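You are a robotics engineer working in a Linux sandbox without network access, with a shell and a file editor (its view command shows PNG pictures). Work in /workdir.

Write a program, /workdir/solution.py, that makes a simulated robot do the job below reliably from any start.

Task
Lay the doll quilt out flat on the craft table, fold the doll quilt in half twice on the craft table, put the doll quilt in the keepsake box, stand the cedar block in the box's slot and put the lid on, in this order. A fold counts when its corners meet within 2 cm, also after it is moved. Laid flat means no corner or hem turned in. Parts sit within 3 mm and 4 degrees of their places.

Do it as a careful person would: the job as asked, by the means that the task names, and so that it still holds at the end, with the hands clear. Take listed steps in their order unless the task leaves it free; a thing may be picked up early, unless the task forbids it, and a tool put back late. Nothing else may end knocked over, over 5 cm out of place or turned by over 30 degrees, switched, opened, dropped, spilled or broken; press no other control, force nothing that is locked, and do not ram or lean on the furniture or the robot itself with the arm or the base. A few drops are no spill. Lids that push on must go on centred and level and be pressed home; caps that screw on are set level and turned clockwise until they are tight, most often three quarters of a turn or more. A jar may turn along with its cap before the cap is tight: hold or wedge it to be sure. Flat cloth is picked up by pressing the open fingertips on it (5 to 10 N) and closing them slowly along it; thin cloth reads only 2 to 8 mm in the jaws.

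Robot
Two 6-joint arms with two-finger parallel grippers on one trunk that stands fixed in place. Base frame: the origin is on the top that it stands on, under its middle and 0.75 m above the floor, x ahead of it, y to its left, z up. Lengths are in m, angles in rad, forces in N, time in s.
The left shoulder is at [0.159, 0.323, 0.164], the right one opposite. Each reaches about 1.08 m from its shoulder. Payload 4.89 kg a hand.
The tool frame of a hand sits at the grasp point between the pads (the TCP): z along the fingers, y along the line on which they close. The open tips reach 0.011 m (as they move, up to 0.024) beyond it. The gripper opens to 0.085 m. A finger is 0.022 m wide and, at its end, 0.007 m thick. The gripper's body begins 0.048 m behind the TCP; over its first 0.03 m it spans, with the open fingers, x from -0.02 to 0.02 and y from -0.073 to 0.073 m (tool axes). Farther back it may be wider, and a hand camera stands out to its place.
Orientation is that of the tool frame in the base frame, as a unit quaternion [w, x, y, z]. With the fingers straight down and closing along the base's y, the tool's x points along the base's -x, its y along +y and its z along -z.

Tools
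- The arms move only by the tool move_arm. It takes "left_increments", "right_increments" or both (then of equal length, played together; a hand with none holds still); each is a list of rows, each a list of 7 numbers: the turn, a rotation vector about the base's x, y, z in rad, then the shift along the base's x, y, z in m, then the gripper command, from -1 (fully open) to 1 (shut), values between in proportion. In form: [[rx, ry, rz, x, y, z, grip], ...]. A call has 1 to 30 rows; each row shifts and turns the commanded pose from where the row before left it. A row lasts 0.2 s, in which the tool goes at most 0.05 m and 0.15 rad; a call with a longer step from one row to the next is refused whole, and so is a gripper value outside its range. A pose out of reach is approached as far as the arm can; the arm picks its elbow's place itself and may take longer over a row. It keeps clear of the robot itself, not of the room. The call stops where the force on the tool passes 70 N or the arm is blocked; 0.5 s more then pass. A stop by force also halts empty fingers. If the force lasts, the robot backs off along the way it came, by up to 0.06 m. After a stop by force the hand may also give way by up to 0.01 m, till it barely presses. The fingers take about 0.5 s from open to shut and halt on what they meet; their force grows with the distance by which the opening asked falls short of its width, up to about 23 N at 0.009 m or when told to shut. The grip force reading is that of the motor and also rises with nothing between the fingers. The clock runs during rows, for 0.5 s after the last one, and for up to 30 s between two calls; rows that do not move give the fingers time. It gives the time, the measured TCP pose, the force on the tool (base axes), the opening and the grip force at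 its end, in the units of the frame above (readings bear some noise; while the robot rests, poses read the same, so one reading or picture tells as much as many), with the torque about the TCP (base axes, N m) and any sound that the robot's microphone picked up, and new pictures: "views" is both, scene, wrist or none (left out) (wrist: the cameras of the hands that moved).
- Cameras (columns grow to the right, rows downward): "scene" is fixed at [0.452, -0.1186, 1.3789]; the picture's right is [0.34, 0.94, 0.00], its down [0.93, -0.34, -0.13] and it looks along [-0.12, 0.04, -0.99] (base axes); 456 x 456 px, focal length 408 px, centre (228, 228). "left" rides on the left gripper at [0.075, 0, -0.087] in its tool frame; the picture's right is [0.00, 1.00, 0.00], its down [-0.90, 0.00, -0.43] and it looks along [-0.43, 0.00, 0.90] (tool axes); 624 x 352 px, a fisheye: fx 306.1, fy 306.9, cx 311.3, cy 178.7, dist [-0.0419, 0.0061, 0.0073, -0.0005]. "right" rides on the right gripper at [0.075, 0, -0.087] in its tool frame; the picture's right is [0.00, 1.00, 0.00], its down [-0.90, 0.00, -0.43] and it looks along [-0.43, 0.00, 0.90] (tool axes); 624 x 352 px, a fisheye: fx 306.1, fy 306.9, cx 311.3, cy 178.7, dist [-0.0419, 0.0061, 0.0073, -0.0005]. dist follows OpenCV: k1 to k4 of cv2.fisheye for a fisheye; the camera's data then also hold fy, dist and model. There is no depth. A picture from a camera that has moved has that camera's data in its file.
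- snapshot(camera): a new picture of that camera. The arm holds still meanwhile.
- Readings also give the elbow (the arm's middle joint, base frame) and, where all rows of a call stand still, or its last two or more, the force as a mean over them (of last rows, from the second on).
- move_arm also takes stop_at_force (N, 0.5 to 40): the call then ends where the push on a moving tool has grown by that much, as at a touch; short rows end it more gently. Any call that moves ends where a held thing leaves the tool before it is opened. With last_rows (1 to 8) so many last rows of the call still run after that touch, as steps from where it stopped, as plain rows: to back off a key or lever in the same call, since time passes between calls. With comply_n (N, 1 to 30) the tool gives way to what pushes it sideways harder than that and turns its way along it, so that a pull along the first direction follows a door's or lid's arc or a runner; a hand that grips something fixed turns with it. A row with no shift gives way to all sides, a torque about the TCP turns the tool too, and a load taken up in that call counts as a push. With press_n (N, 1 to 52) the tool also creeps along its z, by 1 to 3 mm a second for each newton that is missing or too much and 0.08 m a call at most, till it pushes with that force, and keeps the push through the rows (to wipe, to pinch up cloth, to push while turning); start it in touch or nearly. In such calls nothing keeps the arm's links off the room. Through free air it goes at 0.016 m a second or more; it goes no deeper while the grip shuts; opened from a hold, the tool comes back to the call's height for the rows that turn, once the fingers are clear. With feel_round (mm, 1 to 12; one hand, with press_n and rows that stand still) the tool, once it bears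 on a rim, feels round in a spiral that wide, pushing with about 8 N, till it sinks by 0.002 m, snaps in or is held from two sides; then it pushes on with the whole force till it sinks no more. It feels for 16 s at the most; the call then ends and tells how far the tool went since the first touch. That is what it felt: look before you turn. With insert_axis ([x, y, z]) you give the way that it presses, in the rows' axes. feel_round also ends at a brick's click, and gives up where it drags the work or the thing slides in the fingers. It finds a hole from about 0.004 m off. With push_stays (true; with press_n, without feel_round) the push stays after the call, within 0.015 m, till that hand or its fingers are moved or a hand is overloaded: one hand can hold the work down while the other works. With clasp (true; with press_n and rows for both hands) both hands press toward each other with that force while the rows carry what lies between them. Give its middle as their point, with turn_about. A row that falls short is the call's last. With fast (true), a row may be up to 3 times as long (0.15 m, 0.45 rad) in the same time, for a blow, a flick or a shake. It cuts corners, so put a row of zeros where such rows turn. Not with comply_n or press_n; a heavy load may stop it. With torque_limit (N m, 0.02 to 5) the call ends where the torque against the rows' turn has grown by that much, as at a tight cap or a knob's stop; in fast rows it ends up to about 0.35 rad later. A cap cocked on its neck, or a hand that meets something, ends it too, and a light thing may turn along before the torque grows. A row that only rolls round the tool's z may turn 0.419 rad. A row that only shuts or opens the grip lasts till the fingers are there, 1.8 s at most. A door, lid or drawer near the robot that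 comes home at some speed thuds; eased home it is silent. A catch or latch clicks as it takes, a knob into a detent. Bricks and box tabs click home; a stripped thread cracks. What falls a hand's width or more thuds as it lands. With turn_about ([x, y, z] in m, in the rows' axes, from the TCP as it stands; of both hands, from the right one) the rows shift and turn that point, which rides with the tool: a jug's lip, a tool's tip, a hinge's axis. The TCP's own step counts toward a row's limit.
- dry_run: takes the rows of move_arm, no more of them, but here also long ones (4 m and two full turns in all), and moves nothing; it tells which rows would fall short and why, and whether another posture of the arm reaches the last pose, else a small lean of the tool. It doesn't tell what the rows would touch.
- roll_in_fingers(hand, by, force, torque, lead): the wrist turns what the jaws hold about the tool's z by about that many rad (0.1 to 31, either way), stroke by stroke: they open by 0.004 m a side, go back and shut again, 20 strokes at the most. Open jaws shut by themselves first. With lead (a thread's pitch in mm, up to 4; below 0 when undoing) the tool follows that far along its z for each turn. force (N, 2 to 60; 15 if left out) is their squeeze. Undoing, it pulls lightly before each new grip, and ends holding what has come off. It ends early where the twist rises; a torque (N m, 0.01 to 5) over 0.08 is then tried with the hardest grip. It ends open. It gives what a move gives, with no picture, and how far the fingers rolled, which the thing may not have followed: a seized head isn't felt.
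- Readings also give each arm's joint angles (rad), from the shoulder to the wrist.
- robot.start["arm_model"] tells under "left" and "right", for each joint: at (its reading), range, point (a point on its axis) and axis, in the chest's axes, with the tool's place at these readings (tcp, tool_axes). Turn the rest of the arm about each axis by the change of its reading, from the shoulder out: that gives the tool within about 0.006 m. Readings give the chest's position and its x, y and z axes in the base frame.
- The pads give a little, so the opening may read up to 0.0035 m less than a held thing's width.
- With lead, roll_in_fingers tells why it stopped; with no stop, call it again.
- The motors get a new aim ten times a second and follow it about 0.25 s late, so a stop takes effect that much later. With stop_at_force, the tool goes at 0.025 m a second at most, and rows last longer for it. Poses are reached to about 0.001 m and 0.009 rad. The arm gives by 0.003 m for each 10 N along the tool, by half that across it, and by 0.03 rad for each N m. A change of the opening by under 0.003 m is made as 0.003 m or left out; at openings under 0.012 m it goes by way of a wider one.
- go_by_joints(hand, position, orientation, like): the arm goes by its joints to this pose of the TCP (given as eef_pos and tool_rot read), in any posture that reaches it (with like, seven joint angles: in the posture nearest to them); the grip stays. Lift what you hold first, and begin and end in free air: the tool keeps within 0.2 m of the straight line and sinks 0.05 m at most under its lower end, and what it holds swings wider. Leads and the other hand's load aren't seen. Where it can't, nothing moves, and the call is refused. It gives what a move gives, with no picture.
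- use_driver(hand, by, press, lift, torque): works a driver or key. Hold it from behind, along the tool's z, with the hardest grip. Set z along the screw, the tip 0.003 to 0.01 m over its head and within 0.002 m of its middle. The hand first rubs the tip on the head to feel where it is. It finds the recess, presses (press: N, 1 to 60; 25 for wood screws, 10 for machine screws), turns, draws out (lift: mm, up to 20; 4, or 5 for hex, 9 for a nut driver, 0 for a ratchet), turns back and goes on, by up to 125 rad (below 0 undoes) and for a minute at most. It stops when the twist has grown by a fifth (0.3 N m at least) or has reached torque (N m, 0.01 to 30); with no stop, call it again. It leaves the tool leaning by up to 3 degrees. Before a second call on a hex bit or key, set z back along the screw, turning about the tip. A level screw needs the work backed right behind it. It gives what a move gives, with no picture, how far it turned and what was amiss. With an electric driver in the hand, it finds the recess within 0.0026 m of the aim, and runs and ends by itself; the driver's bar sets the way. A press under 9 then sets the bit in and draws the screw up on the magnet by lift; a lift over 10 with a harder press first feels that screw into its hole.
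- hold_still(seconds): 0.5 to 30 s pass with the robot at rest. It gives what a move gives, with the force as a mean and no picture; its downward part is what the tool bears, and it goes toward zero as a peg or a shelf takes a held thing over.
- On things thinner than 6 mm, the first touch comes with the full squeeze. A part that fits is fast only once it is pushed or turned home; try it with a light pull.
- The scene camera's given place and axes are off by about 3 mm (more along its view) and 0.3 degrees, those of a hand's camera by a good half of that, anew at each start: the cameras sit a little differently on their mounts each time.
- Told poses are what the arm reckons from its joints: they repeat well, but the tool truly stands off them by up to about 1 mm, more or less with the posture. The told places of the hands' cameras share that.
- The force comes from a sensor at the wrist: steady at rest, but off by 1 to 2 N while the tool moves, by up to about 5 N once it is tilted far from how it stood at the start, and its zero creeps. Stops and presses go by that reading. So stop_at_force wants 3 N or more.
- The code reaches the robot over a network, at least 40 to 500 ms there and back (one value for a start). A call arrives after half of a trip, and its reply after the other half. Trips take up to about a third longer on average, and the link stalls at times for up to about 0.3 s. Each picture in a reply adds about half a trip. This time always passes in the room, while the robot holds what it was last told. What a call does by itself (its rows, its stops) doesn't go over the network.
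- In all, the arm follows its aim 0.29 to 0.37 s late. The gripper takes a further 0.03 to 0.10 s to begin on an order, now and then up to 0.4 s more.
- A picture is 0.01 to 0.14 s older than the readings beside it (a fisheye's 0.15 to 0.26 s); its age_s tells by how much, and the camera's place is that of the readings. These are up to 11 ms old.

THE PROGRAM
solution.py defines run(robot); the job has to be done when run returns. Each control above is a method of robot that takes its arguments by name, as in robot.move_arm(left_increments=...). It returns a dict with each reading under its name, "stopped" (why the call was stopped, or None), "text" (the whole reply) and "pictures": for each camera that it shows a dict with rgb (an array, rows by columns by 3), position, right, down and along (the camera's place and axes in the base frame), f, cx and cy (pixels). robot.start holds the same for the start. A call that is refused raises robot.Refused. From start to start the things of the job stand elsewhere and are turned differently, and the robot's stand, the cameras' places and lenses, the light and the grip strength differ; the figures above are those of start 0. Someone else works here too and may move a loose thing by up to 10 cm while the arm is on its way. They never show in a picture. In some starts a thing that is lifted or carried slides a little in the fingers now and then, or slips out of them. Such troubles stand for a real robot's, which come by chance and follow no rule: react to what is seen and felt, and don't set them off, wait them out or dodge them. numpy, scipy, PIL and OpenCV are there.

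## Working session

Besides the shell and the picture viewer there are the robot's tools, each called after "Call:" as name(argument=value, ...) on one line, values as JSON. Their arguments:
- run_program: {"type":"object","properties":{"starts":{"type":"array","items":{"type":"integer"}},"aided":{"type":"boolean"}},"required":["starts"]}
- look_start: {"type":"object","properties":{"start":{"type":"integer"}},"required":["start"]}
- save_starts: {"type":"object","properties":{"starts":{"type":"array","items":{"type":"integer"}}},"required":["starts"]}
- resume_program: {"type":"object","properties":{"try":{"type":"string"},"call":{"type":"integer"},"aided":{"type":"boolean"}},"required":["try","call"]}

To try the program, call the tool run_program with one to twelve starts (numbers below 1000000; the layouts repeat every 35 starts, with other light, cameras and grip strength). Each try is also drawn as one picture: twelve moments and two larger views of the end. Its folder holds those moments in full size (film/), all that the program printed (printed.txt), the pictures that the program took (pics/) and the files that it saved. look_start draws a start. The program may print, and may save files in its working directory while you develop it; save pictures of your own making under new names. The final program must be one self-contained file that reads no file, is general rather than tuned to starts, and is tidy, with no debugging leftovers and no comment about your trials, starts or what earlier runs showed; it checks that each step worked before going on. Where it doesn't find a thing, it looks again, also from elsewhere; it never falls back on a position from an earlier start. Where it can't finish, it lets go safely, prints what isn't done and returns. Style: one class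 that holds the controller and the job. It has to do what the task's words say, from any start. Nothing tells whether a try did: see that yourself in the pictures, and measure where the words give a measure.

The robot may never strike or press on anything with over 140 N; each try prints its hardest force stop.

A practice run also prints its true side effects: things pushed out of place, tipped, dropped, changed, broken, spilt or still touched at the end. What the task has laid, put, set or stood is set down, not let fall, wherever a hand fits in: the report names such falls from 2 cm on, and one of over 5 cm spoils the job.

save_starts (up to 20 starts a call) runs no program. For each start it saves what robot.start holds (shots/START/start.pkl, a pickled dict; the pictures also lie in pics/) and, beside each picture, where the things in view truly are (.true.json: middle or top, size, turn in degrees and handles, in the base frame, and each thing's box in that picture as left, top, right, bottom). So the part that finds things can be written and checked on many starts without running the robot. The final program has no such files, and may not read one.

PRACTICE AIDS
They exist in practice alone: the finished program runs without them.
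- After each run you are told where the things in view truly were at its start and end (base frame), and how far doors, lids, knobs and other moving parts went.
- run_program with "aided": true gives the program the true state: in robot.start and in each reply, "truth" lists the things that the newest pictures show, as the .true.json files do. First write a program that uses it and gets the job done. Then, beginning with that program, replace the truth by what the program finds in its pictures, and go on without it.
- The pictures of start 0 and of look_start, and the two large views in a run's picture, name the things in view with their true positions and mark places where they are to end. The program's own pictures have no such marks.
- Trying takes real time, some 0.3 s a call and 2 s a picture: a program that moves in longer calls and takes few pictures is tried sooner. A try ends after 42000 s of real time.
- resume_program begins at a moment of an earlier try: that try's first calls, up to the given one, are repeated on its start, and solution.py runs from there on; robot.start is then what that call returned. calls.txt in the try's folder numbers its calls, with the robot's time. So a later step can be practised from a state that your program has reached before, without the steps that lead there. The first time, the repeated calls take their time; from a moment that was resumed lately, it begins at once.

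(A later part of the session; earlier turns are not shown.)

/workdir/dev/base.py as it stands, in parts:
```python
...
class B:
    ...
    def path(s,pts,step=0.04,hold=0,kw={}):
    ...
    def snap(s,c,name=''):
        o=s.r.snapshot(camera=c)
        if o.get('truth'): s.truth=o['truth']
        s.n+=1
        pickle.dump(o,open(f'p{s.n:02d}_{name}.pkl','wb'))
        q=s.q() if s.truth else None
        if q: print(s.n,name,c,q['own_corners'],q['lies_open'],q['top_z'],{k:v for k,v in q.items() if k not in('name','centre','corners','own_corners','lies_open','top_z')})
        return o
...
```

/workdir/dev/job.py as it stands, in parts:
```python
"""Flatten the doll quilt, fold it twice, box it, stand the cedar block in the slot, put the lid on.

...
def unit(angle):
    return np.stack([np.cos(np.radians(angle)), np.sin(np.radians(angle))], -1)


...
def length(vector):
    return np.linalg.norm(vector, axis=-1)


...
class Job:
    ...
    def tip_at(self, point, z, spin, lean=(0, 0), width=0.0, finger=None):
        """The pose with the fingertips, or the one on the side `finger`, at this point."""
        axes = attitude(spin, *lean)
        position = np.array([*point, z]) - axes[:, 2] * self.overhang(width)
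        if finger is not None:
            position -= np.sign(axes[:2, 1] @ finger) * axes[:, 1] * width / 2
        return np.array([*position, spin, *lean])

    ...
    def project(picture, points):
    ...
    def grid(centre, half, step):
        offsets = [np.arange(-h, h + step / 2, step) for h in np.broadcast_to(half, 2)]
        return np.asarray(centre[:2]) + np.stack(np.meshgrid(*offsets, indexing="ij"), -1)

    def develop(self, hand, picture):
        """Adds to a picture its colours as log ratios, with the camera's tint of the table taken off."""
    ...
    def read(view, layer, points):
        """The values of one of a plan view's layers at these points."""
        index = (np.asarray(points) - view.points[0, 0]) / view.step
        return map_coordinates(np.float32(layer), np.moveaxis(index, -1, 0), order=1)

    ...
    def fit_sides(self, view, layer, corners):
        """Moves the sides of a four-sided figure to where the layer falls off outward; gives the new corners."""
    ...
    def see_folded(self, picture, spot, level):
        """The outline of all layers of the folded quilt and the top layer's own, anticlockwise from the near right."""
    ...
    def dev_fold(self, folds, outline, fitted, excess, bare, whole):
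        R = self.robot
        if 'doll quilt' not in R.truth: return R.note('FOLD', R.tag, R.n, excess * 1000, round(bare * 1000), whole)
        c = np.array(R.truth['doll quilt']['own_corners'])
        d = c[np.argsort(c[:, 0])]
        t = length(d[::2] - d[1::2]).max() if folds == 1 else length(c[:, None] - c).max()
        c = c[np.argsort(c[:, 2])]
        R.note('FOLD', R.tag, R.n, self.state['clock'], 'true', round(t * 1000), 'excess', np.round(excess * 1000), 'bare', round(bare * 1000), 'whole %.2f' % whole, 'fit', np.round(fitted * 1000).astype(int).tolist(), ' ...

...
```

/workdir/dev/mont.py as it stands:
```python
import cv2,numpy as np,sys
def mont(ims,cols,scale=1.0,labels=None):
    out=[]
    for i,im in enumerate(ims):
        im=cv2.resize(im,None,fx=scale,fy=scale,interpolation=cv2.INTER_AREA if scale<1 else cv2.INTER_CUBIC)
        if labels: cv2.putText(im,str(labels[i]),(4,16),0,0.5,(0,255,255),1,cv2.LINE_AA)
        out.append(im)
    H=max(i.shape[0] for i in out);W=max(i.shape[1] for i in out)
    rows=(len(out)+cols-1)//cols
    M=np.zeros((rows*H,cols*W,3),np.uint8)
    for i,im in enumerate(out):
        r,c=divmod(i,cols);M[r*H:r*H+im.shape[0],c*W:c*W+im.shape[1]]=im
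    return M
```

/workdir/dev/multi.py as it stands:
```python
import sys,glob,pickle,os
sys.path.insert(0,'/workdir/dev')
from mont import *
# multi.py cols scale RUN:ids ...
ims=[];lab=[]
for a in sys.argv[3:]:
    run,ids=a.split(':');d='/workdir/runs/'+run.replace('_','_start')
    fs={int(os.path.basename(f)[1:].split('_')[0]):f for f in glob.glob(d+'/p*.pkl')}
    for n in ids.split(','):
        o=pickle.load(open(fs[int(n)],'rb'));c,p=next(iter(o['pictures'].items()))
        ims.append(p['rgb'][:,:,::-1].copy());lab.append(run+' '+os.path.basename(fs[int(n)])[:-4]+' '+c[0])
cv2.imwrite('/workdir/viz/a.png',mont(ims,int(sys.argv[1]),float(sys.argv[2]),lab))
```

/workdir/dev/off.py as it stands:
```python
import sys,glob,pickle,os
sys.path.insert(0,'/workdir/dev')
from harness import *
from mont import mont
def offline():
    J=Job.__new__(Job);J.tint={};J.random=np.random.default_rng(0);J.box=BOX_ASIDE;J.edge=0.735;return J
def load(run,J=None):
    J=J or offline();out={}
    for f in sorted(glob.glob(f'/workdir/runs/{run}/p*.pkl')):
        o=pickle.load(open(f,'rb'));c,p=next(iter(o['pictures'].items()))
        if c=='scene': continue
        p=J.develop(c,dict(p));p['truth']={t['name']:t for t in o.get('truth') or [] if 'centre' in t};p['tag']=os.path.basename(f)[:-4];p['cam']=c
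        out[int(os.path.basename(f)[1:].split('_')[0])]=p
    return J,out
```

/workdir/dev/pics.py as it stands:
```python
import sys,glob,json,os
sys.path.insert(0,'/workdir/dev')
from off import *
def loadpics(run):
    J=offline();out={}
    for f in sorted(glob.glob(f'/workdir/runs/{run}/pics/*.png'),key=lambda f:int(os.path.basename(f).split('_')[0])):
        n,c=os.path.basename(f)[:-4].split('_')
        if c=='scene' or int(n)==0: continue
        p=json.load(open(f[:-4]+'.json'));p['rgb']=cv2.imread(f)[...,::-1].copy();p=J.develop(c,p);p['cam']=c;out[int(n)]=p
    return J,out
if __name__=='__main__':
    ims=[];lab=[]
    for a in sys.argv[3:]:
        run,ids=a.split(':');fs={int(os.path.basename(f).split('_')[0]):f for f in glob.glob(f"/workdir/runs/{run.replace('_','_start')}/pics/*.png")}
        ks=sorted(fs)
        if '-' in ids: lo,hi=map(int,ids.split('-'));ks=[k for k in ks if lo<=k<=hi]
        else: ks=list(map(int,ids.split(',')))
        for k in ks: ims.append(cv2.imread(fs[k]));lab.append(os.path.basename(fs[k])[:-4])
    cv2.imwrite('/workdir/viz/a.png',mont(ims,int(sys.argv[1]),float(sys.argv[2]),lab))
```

View /workdir/viz/a.png

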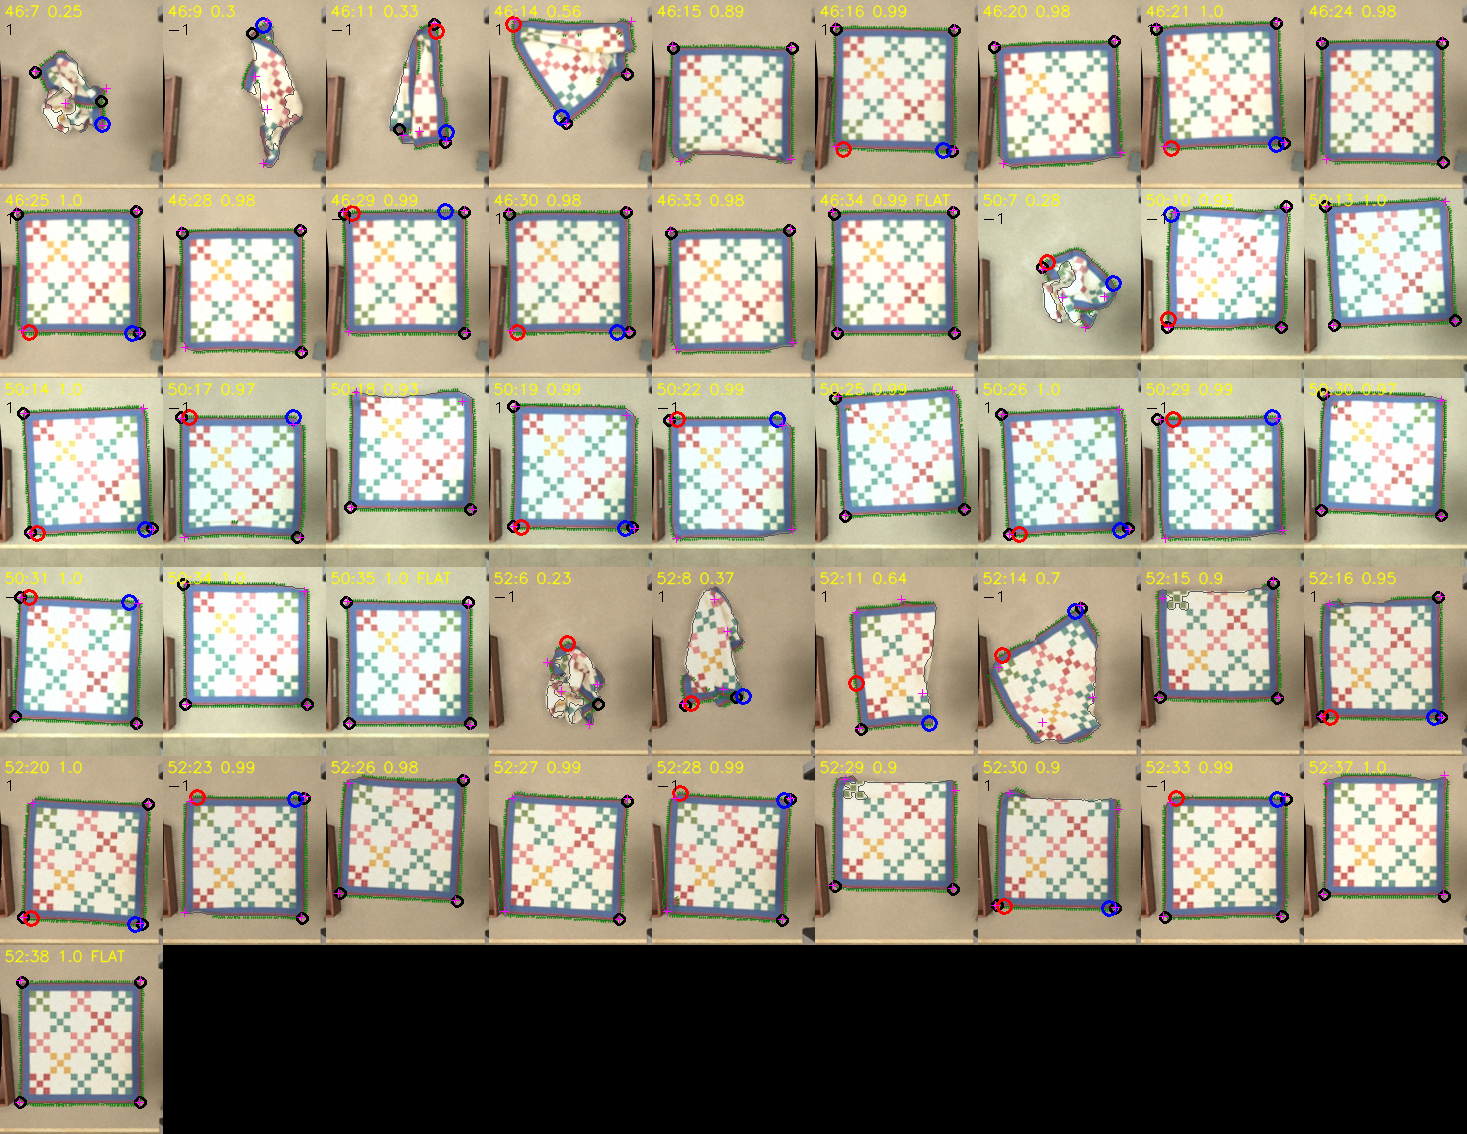

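```bash
cd /workdir && cat > dev/corner.py <<'EOF'
import sys;sys.path.insert(0,'/workdir/dev')
from off import *
# corner.py RUN_start:cornerindex ...  crops round one true corner in every picture that sees it
ims=[];lab=[]
for a in sys.argv[1:]:
    run,n0,xy=a.split(':');J,P=load(run.replace('_','_start'));lo,hi=map(int,n0.split('-'))
    c=np.array(P[hi]['truth']['doll quilt']['own_corners']);k=((c[:,:2]-c[:,:2].mean(0))@[{'f':1,'n':-1}[xy[0]],{'l':1,'r':-1}[xy[1]]]).argmax()
    for n in range(lo,hi+1):
        p=P[n];q=p['truth'].get('doll quilt')
        if not q: continue
        c=np.array(q['own_corners'][k]);d=length(p['position']-c)
        if p['position'][2]<0.3 and d>0.27: continue
        g=J.grid(c,0.06,0.0007);px=J.project(p,np.insert(g,2,0.003,-1)).astype(np.float32)
        im=cv2.remap(p['rgb'][...,::-1].copy(),px,None,cv2.INTER_CUBIC);cv2.circle(im,(86,86),2,(0,255,0),-1)
        ims.append(im);lab.append(f"{run[4:]}:{n} z{c[2]*1000:.0f} t{q['top_z']*1000:.0f}")
cv2.imwrite('/workdir/viz/a.png',mont(ims,9,1,lab))
EOF
python dev/corner.py 098_46:14-34:fr 098_50:10-35:nl 098_52:15-30:nr
```

```text
(no output)
```

View /workdir/viz/a.png

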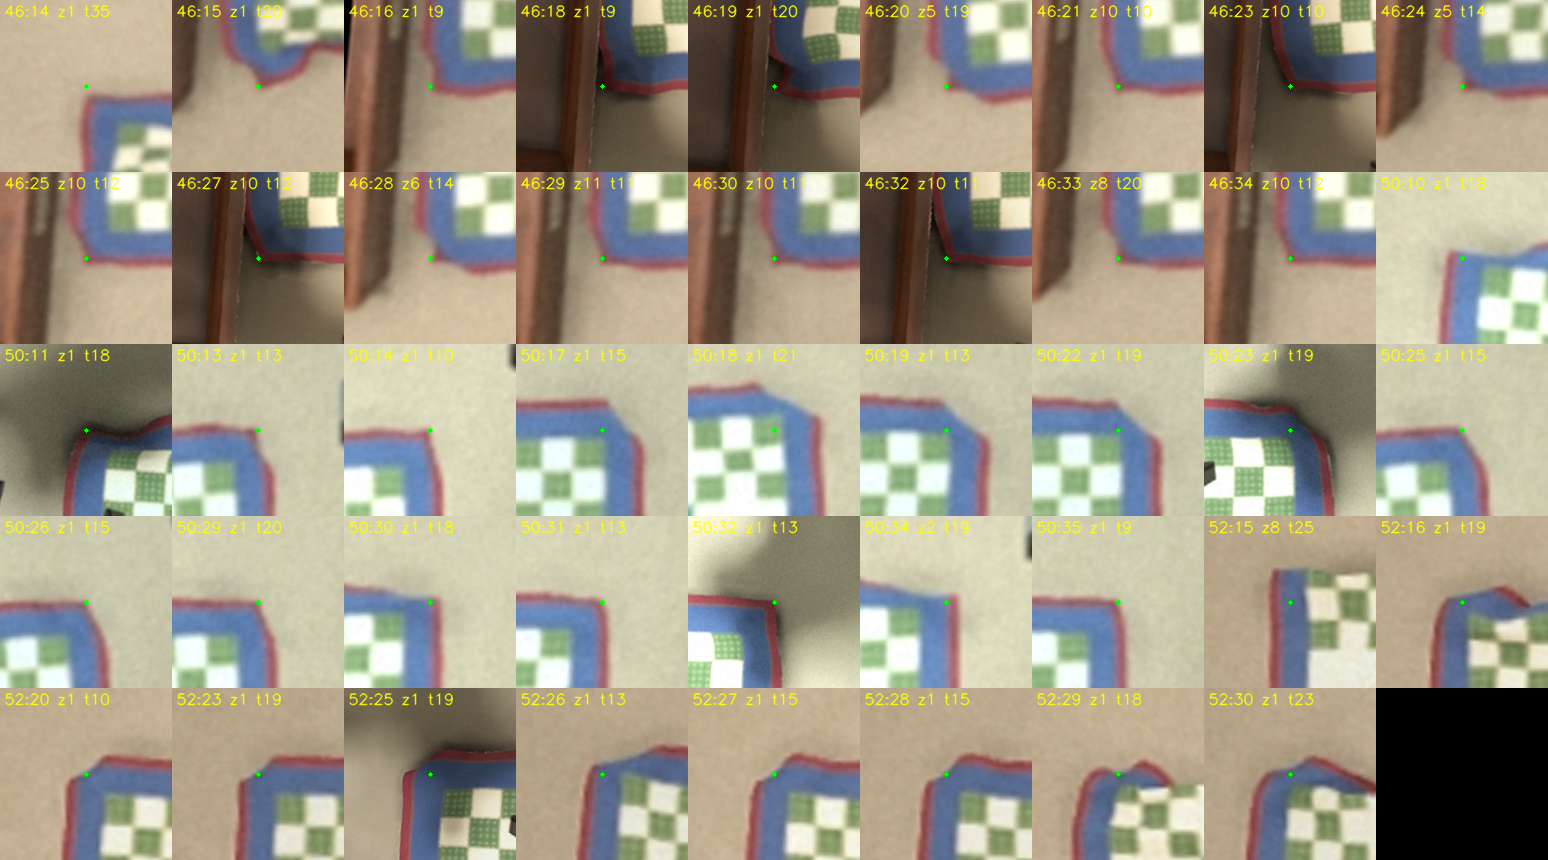

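```bash
cd /workdir && cat > dev/planv.py <<'EOF'
import sys;sys.path.insert(0,'/workdir/dev')
from off import *
# planv.py cols px RUN_start:ids  plan views centred on the true quilt
ims=[];lab=[];N=int(sys.argv[2])
for a in sys.argv[3:]:
    run,ids=a.split(':');J,P=load(run.replace('_','_start'))
    for n in map(int,ids.split(',')):
        p=P[n];q=p['truth']['doll quilt'];c=np.array(q['centre']);h=0.22 if q['lies_open']>0.4 else 0.135
        g=J.grid(c,h,2*h/N)[:N,:N];px=J.project(p,np.insert(g,2,0.003,-1)).astype(np.float32)
        im=cv2.remap(p['rgb'][...,::-1].copy(),px,None,cv2.INTER_CUBIC)
        for k,o in enumerate(q['own_corners']):
            u=((np.array(o[:2])-g[0,0])/(2*h/N)).astype(int)[::-1];cv2.circle(im,tuple(map(int,u)),2,(0,255,0),-1)
            if h>0.2 and q['lies_open']>0.6: cv2.putText(im,f'{k}:z{o[2]*1000:.0f}',tuple(map(int,u+[-20,-6 if u[1]<N/2 else 14])),0,0.4,(0,0,0))
        ims.append(im);lab.append(f"{run[4:]}:{n} t{q['top_z']*1000:.0f}")
cv2.imwrite('/workdir/viz/a.png',mont(ims,int(sys.argv[1]),1,lab))
EOF
python dev/planv.py 4 380 098_53:15,18,31,44 098_76:11,14 098_47:21,34 098_52:41,54,66 098_51:16; grep -h "raised" runs/098_start53/log.txt | cut -c100-; grep -A7 "far corner" runs/098_start47/log.txt | sed -e 's/ f \[.*corners/ /' | cut -c1-170; grep -A8 "^FOLD quarter" runs/098_start52/log.txt | sed -e 's/ f \[.*corners/ /' | cut -c1-170 | tail -7;  grep -A8 "^FOLD quarter" runs/098_start53/log.txt | sed -e 's/ f \[.*corners/ /' | cut -c1-170 | tail -7; tail -6 runs/098_start76/log.txt | cut -c1-150
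```

```text
corners [259, 104, 1] [288, 72, 1] [630, 107, 4] [627, 110, 3]
  far corner [0.629 0.113] [0.632 0.107] 89.11847034440302
    raised 24 tips [629, 113, 104] [594, -24, 84] w 0.0699 0.0025  [641, 57, 6] [272, 103, 3] [264, 100, 2] [631, 108, 3]
    shut 26 tips [594, 102, 16] [594, -24, 84] w 0.0021 0.0025  [572, 52, 9] [272, 103, 3] [264, 100, 2] [616, 124, 36]
    apex 27 tips [361, 95, 67] [359, -40, 67] w 0.0021 0.0025  [424, 73, 38] [272, 103, 3] [264, 100, 2] [357, 117, 97]
  corner [0.263 0.101]
    down 30 tips [293, 80, 15] [292, -53, 18] w 0.0021 0.0025  [375, 53, 36] [270, 102, 3] [263, 99, 2] [280, 102, 43]
    off 32 tips [263, 80, 134] [291, -84, 136] w 0.0401 0.0405  [380, 50, 36] [270, 102, 3] [263, 99, 2] [269, 95, 5]
FOLD quarter 35 585.0 true 131 excess [-0.  4.] bare 18 whole 0.00 fit [[271, -82], [458, -75], [441, 111], [263, 101]] corners [[0, 0, 2], [7, 3, 3], [6, -4, 5], [117, -
    dragged 56 tips [716, 96, 52] [716, -46, 53] w 0.0 0.0  [577, 111, 5] [586, 118, 3] [588, 114, 1] [589, 122, 2]
    up 57 tips [707, 94, 35] [707, -45, 36] w 0.0852 0.0852  [577, 111, 5] [586, 118, 3] [588, 115, 1] [589, 122, 2]
    shut 59 tips [739, 95, 10] [740, -45, 8] w 0.0065 0.0048  [584, 114, 5] [592, 121, 3] [594, 117, 1] [600, 125, 2]
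    hang 60 tips [590, 94, 258] [589, -44, 259] w 0.0043 0.0048  [578, 117, 108] [590, 122, 114] [591, 124, 118] [581, 122, 122]
    before 61 tips [346, -287, 260] [358, -426, 260] w 0.0043 0.0048  [336, -263, 111] [349, -258, 116] [349, -256, 121] [339, -258, 125]
    down 63 tips [575, -270, 26] [586, -410, 24] w 0.0048 0.0048  [435, -251, 7] [444, -248, 7] [456, -243, 7] [442, -245, 7]
    off 65 tips [604, -267, 141] [615, -408, 141] w 0.0295 0.03  [436, -250, 7] [445, -247, 7] [456, -242, 7] [443, -244, 7]
    dragged 33 tips [665, 95, 53] [664, -44, 51] w 0.0 0.0  [536, 118, 1] [568, 81, 1] [543, 119, 12] [535, 113, 10]
    up 34 tips [658, 94, 35] [657, -45, 35] w 0.0853 0.0853  [536, 118, 1] [568, 81, 1] [543, 119, 12] [535, 113, 10]
    shut 36 tips [690, 94, 8] [689, -44, 7] w 0.0059 0.0081  [541, 120, 1] [573, 82, 1] [549, 122, 10] [540, 115, 9]
    hang 37 tips [540, 95, 259] [540, -45, 260] w 0.0053 0.0037  [554, 114, 116] [575, 102, 130] [527, 124, 123] [528, 111, 108]
    before 38 tips [349, -255, 259] [347, -395, 260] w 0.0053 0.0037  [361, -237, 116] [383, -249, 129] [335, -226, 123] [335, -239, 107]
    down 40 tips [576, -262, 26] [574, -402, 25] w 0.0053 0.0037  [476, -232, 8] [478, -235, 7] [474, -230, 13] [464, -237, 11]
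    off 42 tips [606, -262, 141] [604, -402, 141] w 0.0301 0.0295  [476, -232, 8] [478, -235, 7] [474, -230, 14] [464, -237, 11]
  fields [ 1.414 -2.591  2.182 -7.933  1.772 -5.344  1.579 -4.662] [0.313 0.323 0.322 0.325]
  across 91.24569571055947
  top pinched {'left': 0.0023, 'right': 0.002}
  spread 0.3407658727044127
FOLD half 15 313.5 true 26 excess [17.  1.] bare 18 whole 0.92 fit [[251, -77], [625, -67], [636, 112], [246, 110]] corners [[638, 89, 1], [244, 108, 
FAILED 15 313.5 the quilt's corners do not meet
```

View /workdir/viz/a.png

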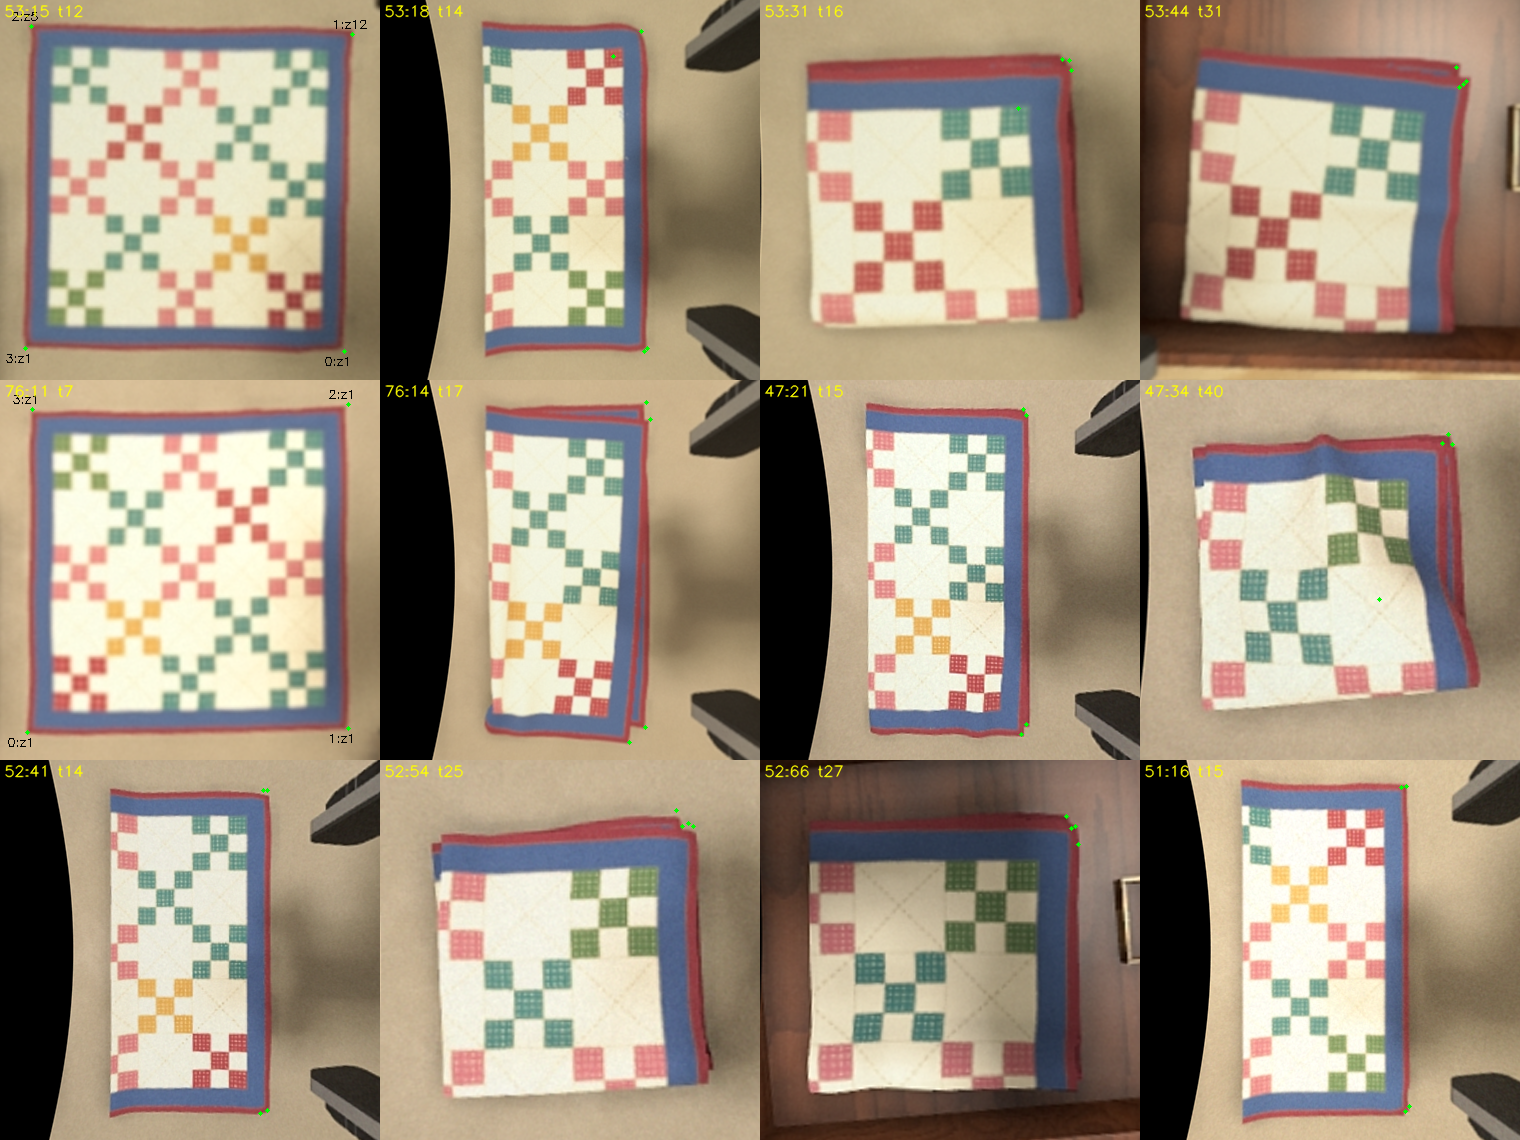

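```bash
cd /workdir && python dev/pics.py 3 0.8 096_40:300-339 && cp viz/a.png viz/b.png && python dev/multi.py 3 0.8 098_47:23,25,26 098_49:20,22,23 && python -c "
import cv2,numpy as np
cv2.imwrite('viz/a.png',np.vstack([cv2.imread('viz/a.png'),cv2.imread('viz/b.png')]))"; grep -h -B2 "far corner" runs/098_start*/log.txt | grep -v "far corner\|^--" | paste - - | cut -c1-120; grep -h "raised" runs/098_start*/log.txt | sed -e 's/ f \[.*corners/ /' | cut -c1-170
```

```text
  edge {'right': [-3.8, 2.6, 11.8, 1.8]}	  pinched {'right': 0.0029}
  edge {'right': [-1.9, 2.4, 9.4, 1.0]}	  pinched {'right': 0.004}
  edge {'right': [-2.0, 2.8, 8.7, 9.2]}	  pinched {'right': 0.0036}
  edge {'right': [-3.1, 2.3, 9.8, 7.1]}	  pinched {'right': 0.0023}
  edge {'right': [-2.9, 2.7, 8.9, 8.3]}	  pinched {'right': 0.0024}
  edge {'right': [-1.5, 3.0, 9.1, 7.8]}	  pinched {'right': 0.0024}
  edge {'right': [-2.0, 2.6, 8.7, 8.9]}	  pinched {'right': 0.0025}
  edge {'right': [-2.0, 3.3, 9.7, 11.2]}	  pinched {'right': 0.0023}
  edge {'right': [-2.5, 2.7, 9.5, 13.4]}	  pinched {'right': 0.0025}
    raised 40 tips [630, 111, 105] [594, -25, 84] w 0.0704 0.0029  [635, 106, 1] [260, 108, 1] [254, 112, 2] [621, 104, 12]
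    raised 24 tips [629, 113, 104] [594, -24, 84] w 0.0699 0.0025  [641, 57, 6] [272, 103, 3] [264, 100, 2] [631, 108, 3]
    raised 26 tips [627, 115, 104] [592, -25, 84] w 0.0703 0.0028  [626, 114, 3] [255, 111, 2] [253, 109, 1] [630, 106, 1]
    raised 21 tips [629, 112, 104] [595, -25, 83] w 0.0704 0.0023  [254, 111, 1] [627, 111, 2] [633, 109, 1] [257, 104, 1]
    raised 41 tips [630, 113, 103] [594, -29, 83] w 0.0701 0.0024  [634, 106, 1] [624, 104, 4] [252, 113, 3] [261, 106, 1]
    raised 44 tips [624, 112, 104] [590, -23, 84] w 0.0703 0.0024  [626, 113, 1] [254, 109, 2] [254, 105, 1] [628, 106, 2]
    raised 21 tips [625, 114, 104] [593, -25, 84] w 0.0704 0.0025  [259, 104, 1] [288, 72, 1] [630, 107, 4] [627, 110, 3]
    raised 28 tips [626, 117, 104] [595, -26, 83] w 0.07 0.0023  [251, 112, 2] [253, 106, 1] [624, 104, 1] [625, 108, 1]
    raised 25 tips [625, 116, 104] [596, -25, 84] w 0.0701 0.0025  [626, 110, 6] [624, 111, 7] [248, 102, 3] [254, 94, 1]
```

View /workdir/viz/a.png

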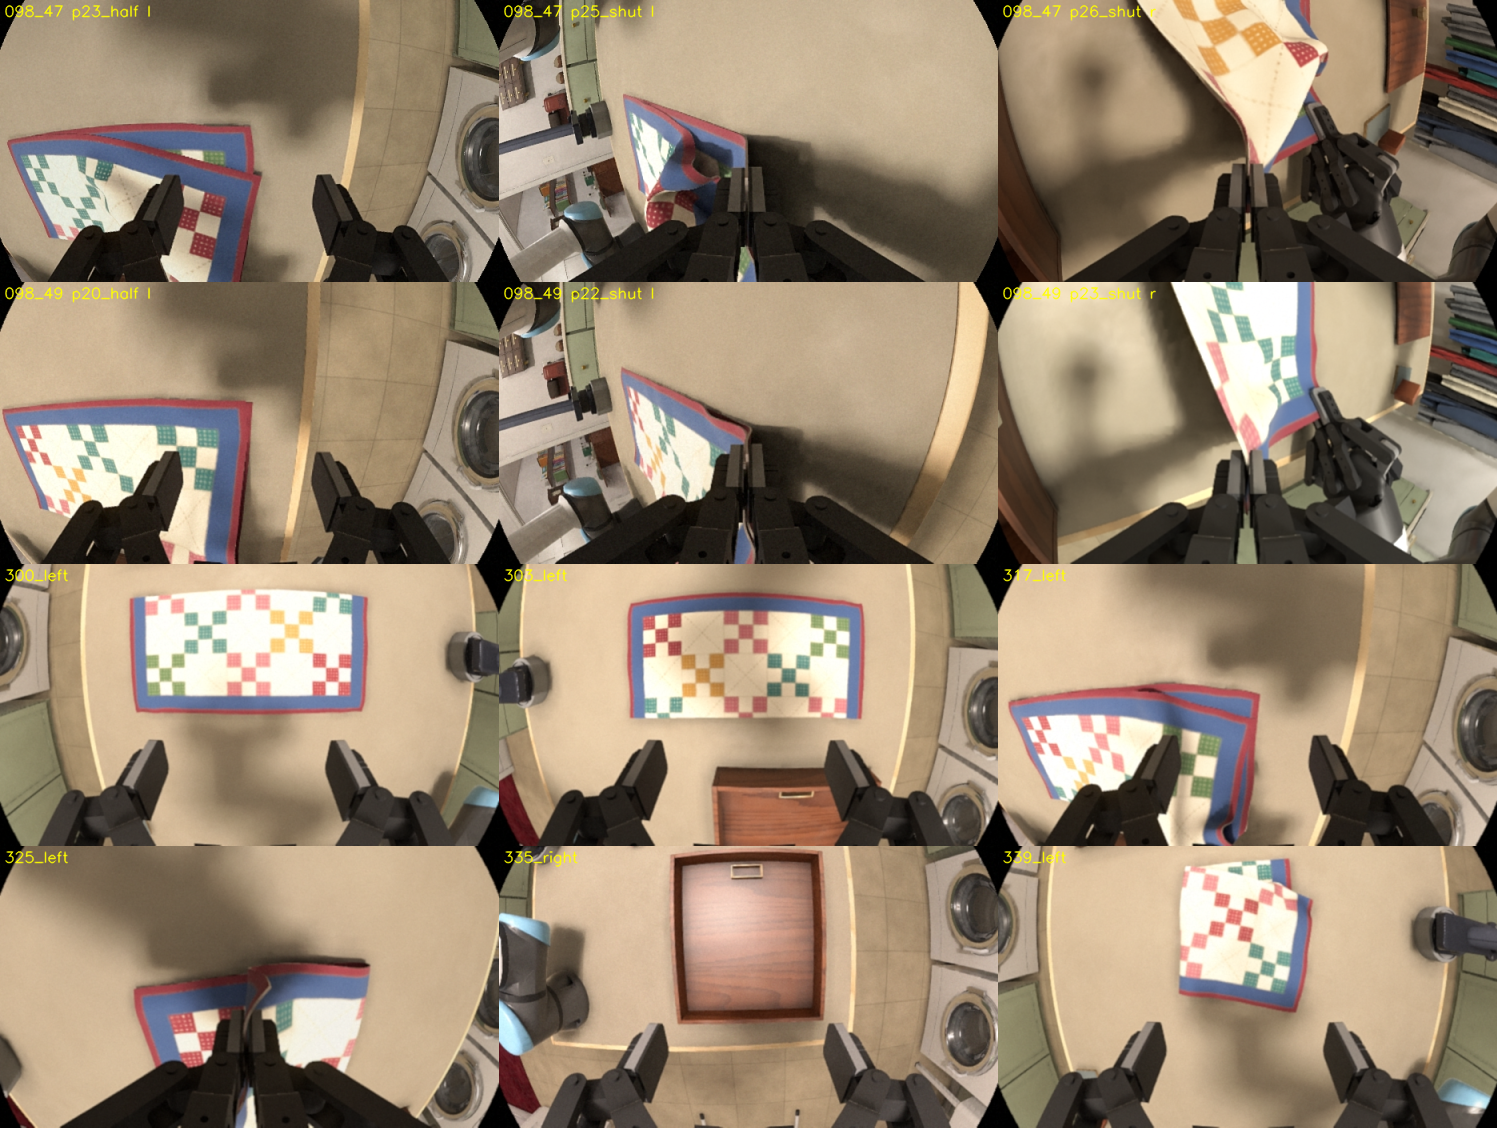

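```bash
cd /workdir && cat > dev/t_half.py <<'EOF'
import sys;sys.path.insert(0,'/workdir/dev')
from off import *
import re
cache='/workdir/dev/foldsets.pkl'
sets=pickle.load(open(cache,'rb')) if os.path.exists(cache) else {}
for run in sorted(glob.glob('/workdir/runs/*_start*')):
    name=os.path.basename(run)
    if name in sets or int(name[:3])<88 or not os.path.exists(run+'/log.txt'): continue
    L=re.findall(r'^FOLD (\w+) (\d+) .*true (\d+)',open(run+'/log.txt').read(),re.M);sets[name]=[]
    if not L: continue
    J=offline()
    if name[:3] in('089','090','091','095'): J.tint=load({'089':'088_start6','090':'088_start6','091':'088_start7','095':'092_start4'}[name[:3]])[0].tint
    J,P=load(name,J)
    for tag,n,t in L:
        n=int(n);pics=[{k:v for k,v in P[i].items() if k!='colour'} for i in(n-1,n)]
        flat=P[n-2]['truth'].get('doll quilt') if tag=='half' and n>2 else None
        sets[name].append((tag,n,int(t),pics,J.tint,flat))
pickle.dump(sets,open(cache,'wb'))
def each(tags):
    for name,S in sets.items():
        for tag,n,t,pics,tint,flat in S:
            if tag in tags:
                J=offline();J.tint=tint;yield f"{name[:3]}_{name.split('start')[1]}:{n}",t,J,[J.develop(p['cam'],dict(p)) for p in pics],flat
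if __name__=='__main__':
    ims=[];lab=[]
    for name,t,J,pics,flat in each(['half']):
        vs=[J.see_folded(p,FOLDED,0) for p in pics];b=[]
        for v in vs:
            f=J.fit_sides(v,v.contrast,v.outline);red=v.points[v.red>0.5]
            b.append([np.min((f[k]-red)@unit(a)) for k,a in((3,135),(2,45))])
        c=np.array(pics[0]['truth']['doll quilt']['own_corners']);c=c[np.argsort(c[:,0])]
        print(name,t,'blunt',np.round(np.mean(b,0)*1000,1),'near',round(length(c[0]-c[1])*1000),np.round(c[:2,2]*1000),'flat z',flat and ([round(k[2]*1000) for k in flat['own_corners']],flat['top_z']))
        g=J.grid(f[3]+[0.03,-0.03],0.05,0.0006);p=pics[0];px=J.project(p,np.insert(g,2,0.003,-1)).astype(np.float32)
        ims.append(cv2.remap(p['rgb'][...,::-1].copy(),px,None,cv2.INTER_CUBIC));lab.append(f"{name} {round(length(c[0]-c[1])*1000)}")
    cv2.imwrite('/workdir/viz/a.png',mont(ims,9,1,lab))
EOF
python dev/t_half.py; ls -la dev/foldsets.pkl
```

```text
092_0:22 6 blunt [6.2 5.7] near 3 [1. 2.] flat z ([1, 1, 1, 1], 0.007)
092_1:25 14 blunt [10.9  3.3] near 14 [1. 2.] flat z ([9, 2, 6, 1], 0.011)
092_1:51 7 blunt [5.7 6. ] near 5 [1. 1.] flat z ([14, 16, 1, 1], 0.016)
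092_3:21 7 blunt [4.1 6.5] near 5 [2. 1.] flat z ([1, 8, 1, 1], 0.011)
092_3:75 12 blunt [1.8 8.3] near 12 [13.  1.] flat z ([3, 1, 11, 1], 0.011)
092_4:25 10 blunt [3.1 3.5] near 6 [1. 2.] flat z ([1, 1, 1, 4], 0.006)
092_4:54 6 blunt [8.9 5.4] near 6 [7. 7.] flat z ([2, 5, 1, 1], 0.011)
092_4:91 30 blunt [8.9 8.1] near 30 [ 9. 13.] flat z ([1, 1, 1, 2], 0.011)
092_5:17 10 blunt [6.3 5.9] near 6 [1. 1.] flat z ([1, 1, 1, 7], 0.013)
092_6:15 8 blunt [3.4 2.8] near 4 [1. 3.] flat z ([1, 1, 1, 1], 0.007)
092_8:23 10 blunt [5.3 4.7] near 9 [8. 1.] flat z ([9, 1, 4, 1], 0.009)
092_9:21 14 blunt [5.1 5.6] near 5 [2. 1.] flat z ([1, 1, 1, 1], 0.008)
092_9:55 12 blunt [2.7 7.1] near 9 [7. 1.] flat z ([6, 7, 7, 3], 0.009)
095_4:10 15 blunt [1.2 8.7] near 15 [14. 15.] flat z ([14, 15, 4, 8], 0.025)
098_46:38 19 blunt [5.  5.8] near 6 [2. 1.] flat z ([3, 1, 1, 10], 0.012)
098_47:22 13 blunt [5.2 6.9] near 8 [2. 3.] flat z ([1, 1, 1, 1], 0.007)
098_48:24 9 blunt [5.4 7. ] near 2 [1. 2.] flat z ([4, 1, 1, 1], 0.01)
098_49:19 9 blunt [4.  4.3] near 9 [1. 1.] flat z ([1, 1, 1, 1], 0.009)
098_50:39 11 blunt [4.4 4.9] near 11 [2. 1.] flat z ([3, 1, 1, 1], 0.009)
098_51:17 8 blunt [5.4 6.2] near 6 [1. 1.] flat z ([1, 7, 2, 1], 0.008)
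098_52:42 9 blunt [7.  5.4] near 5 [2. 1.] flat z ([1, 1, 1, 1], 0.008)
098_53:19 44 blunt [15.   3.9] near 44 [1. 1.] flat z ([1, 12, 5, 1], 0.012)
098_54:26 7 blunt [4.  9.1] near 7 [2. 1.] flat z ([1, 1, 5, 1], 0.006)
098_55:23 11 blunt [2.1 4.7] near 11 [3. 1.] flat z ([1, 1, 1, 1], 0.01)
098_76:15 26 blunt [ 5.6 18. ] near 21 [1. 3.] flat z ([1, 1, 1, 1], 0.007)
-rw-r--r-- 1 agent agent 80584738 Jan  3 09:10 dev/foldsets.pkl
```

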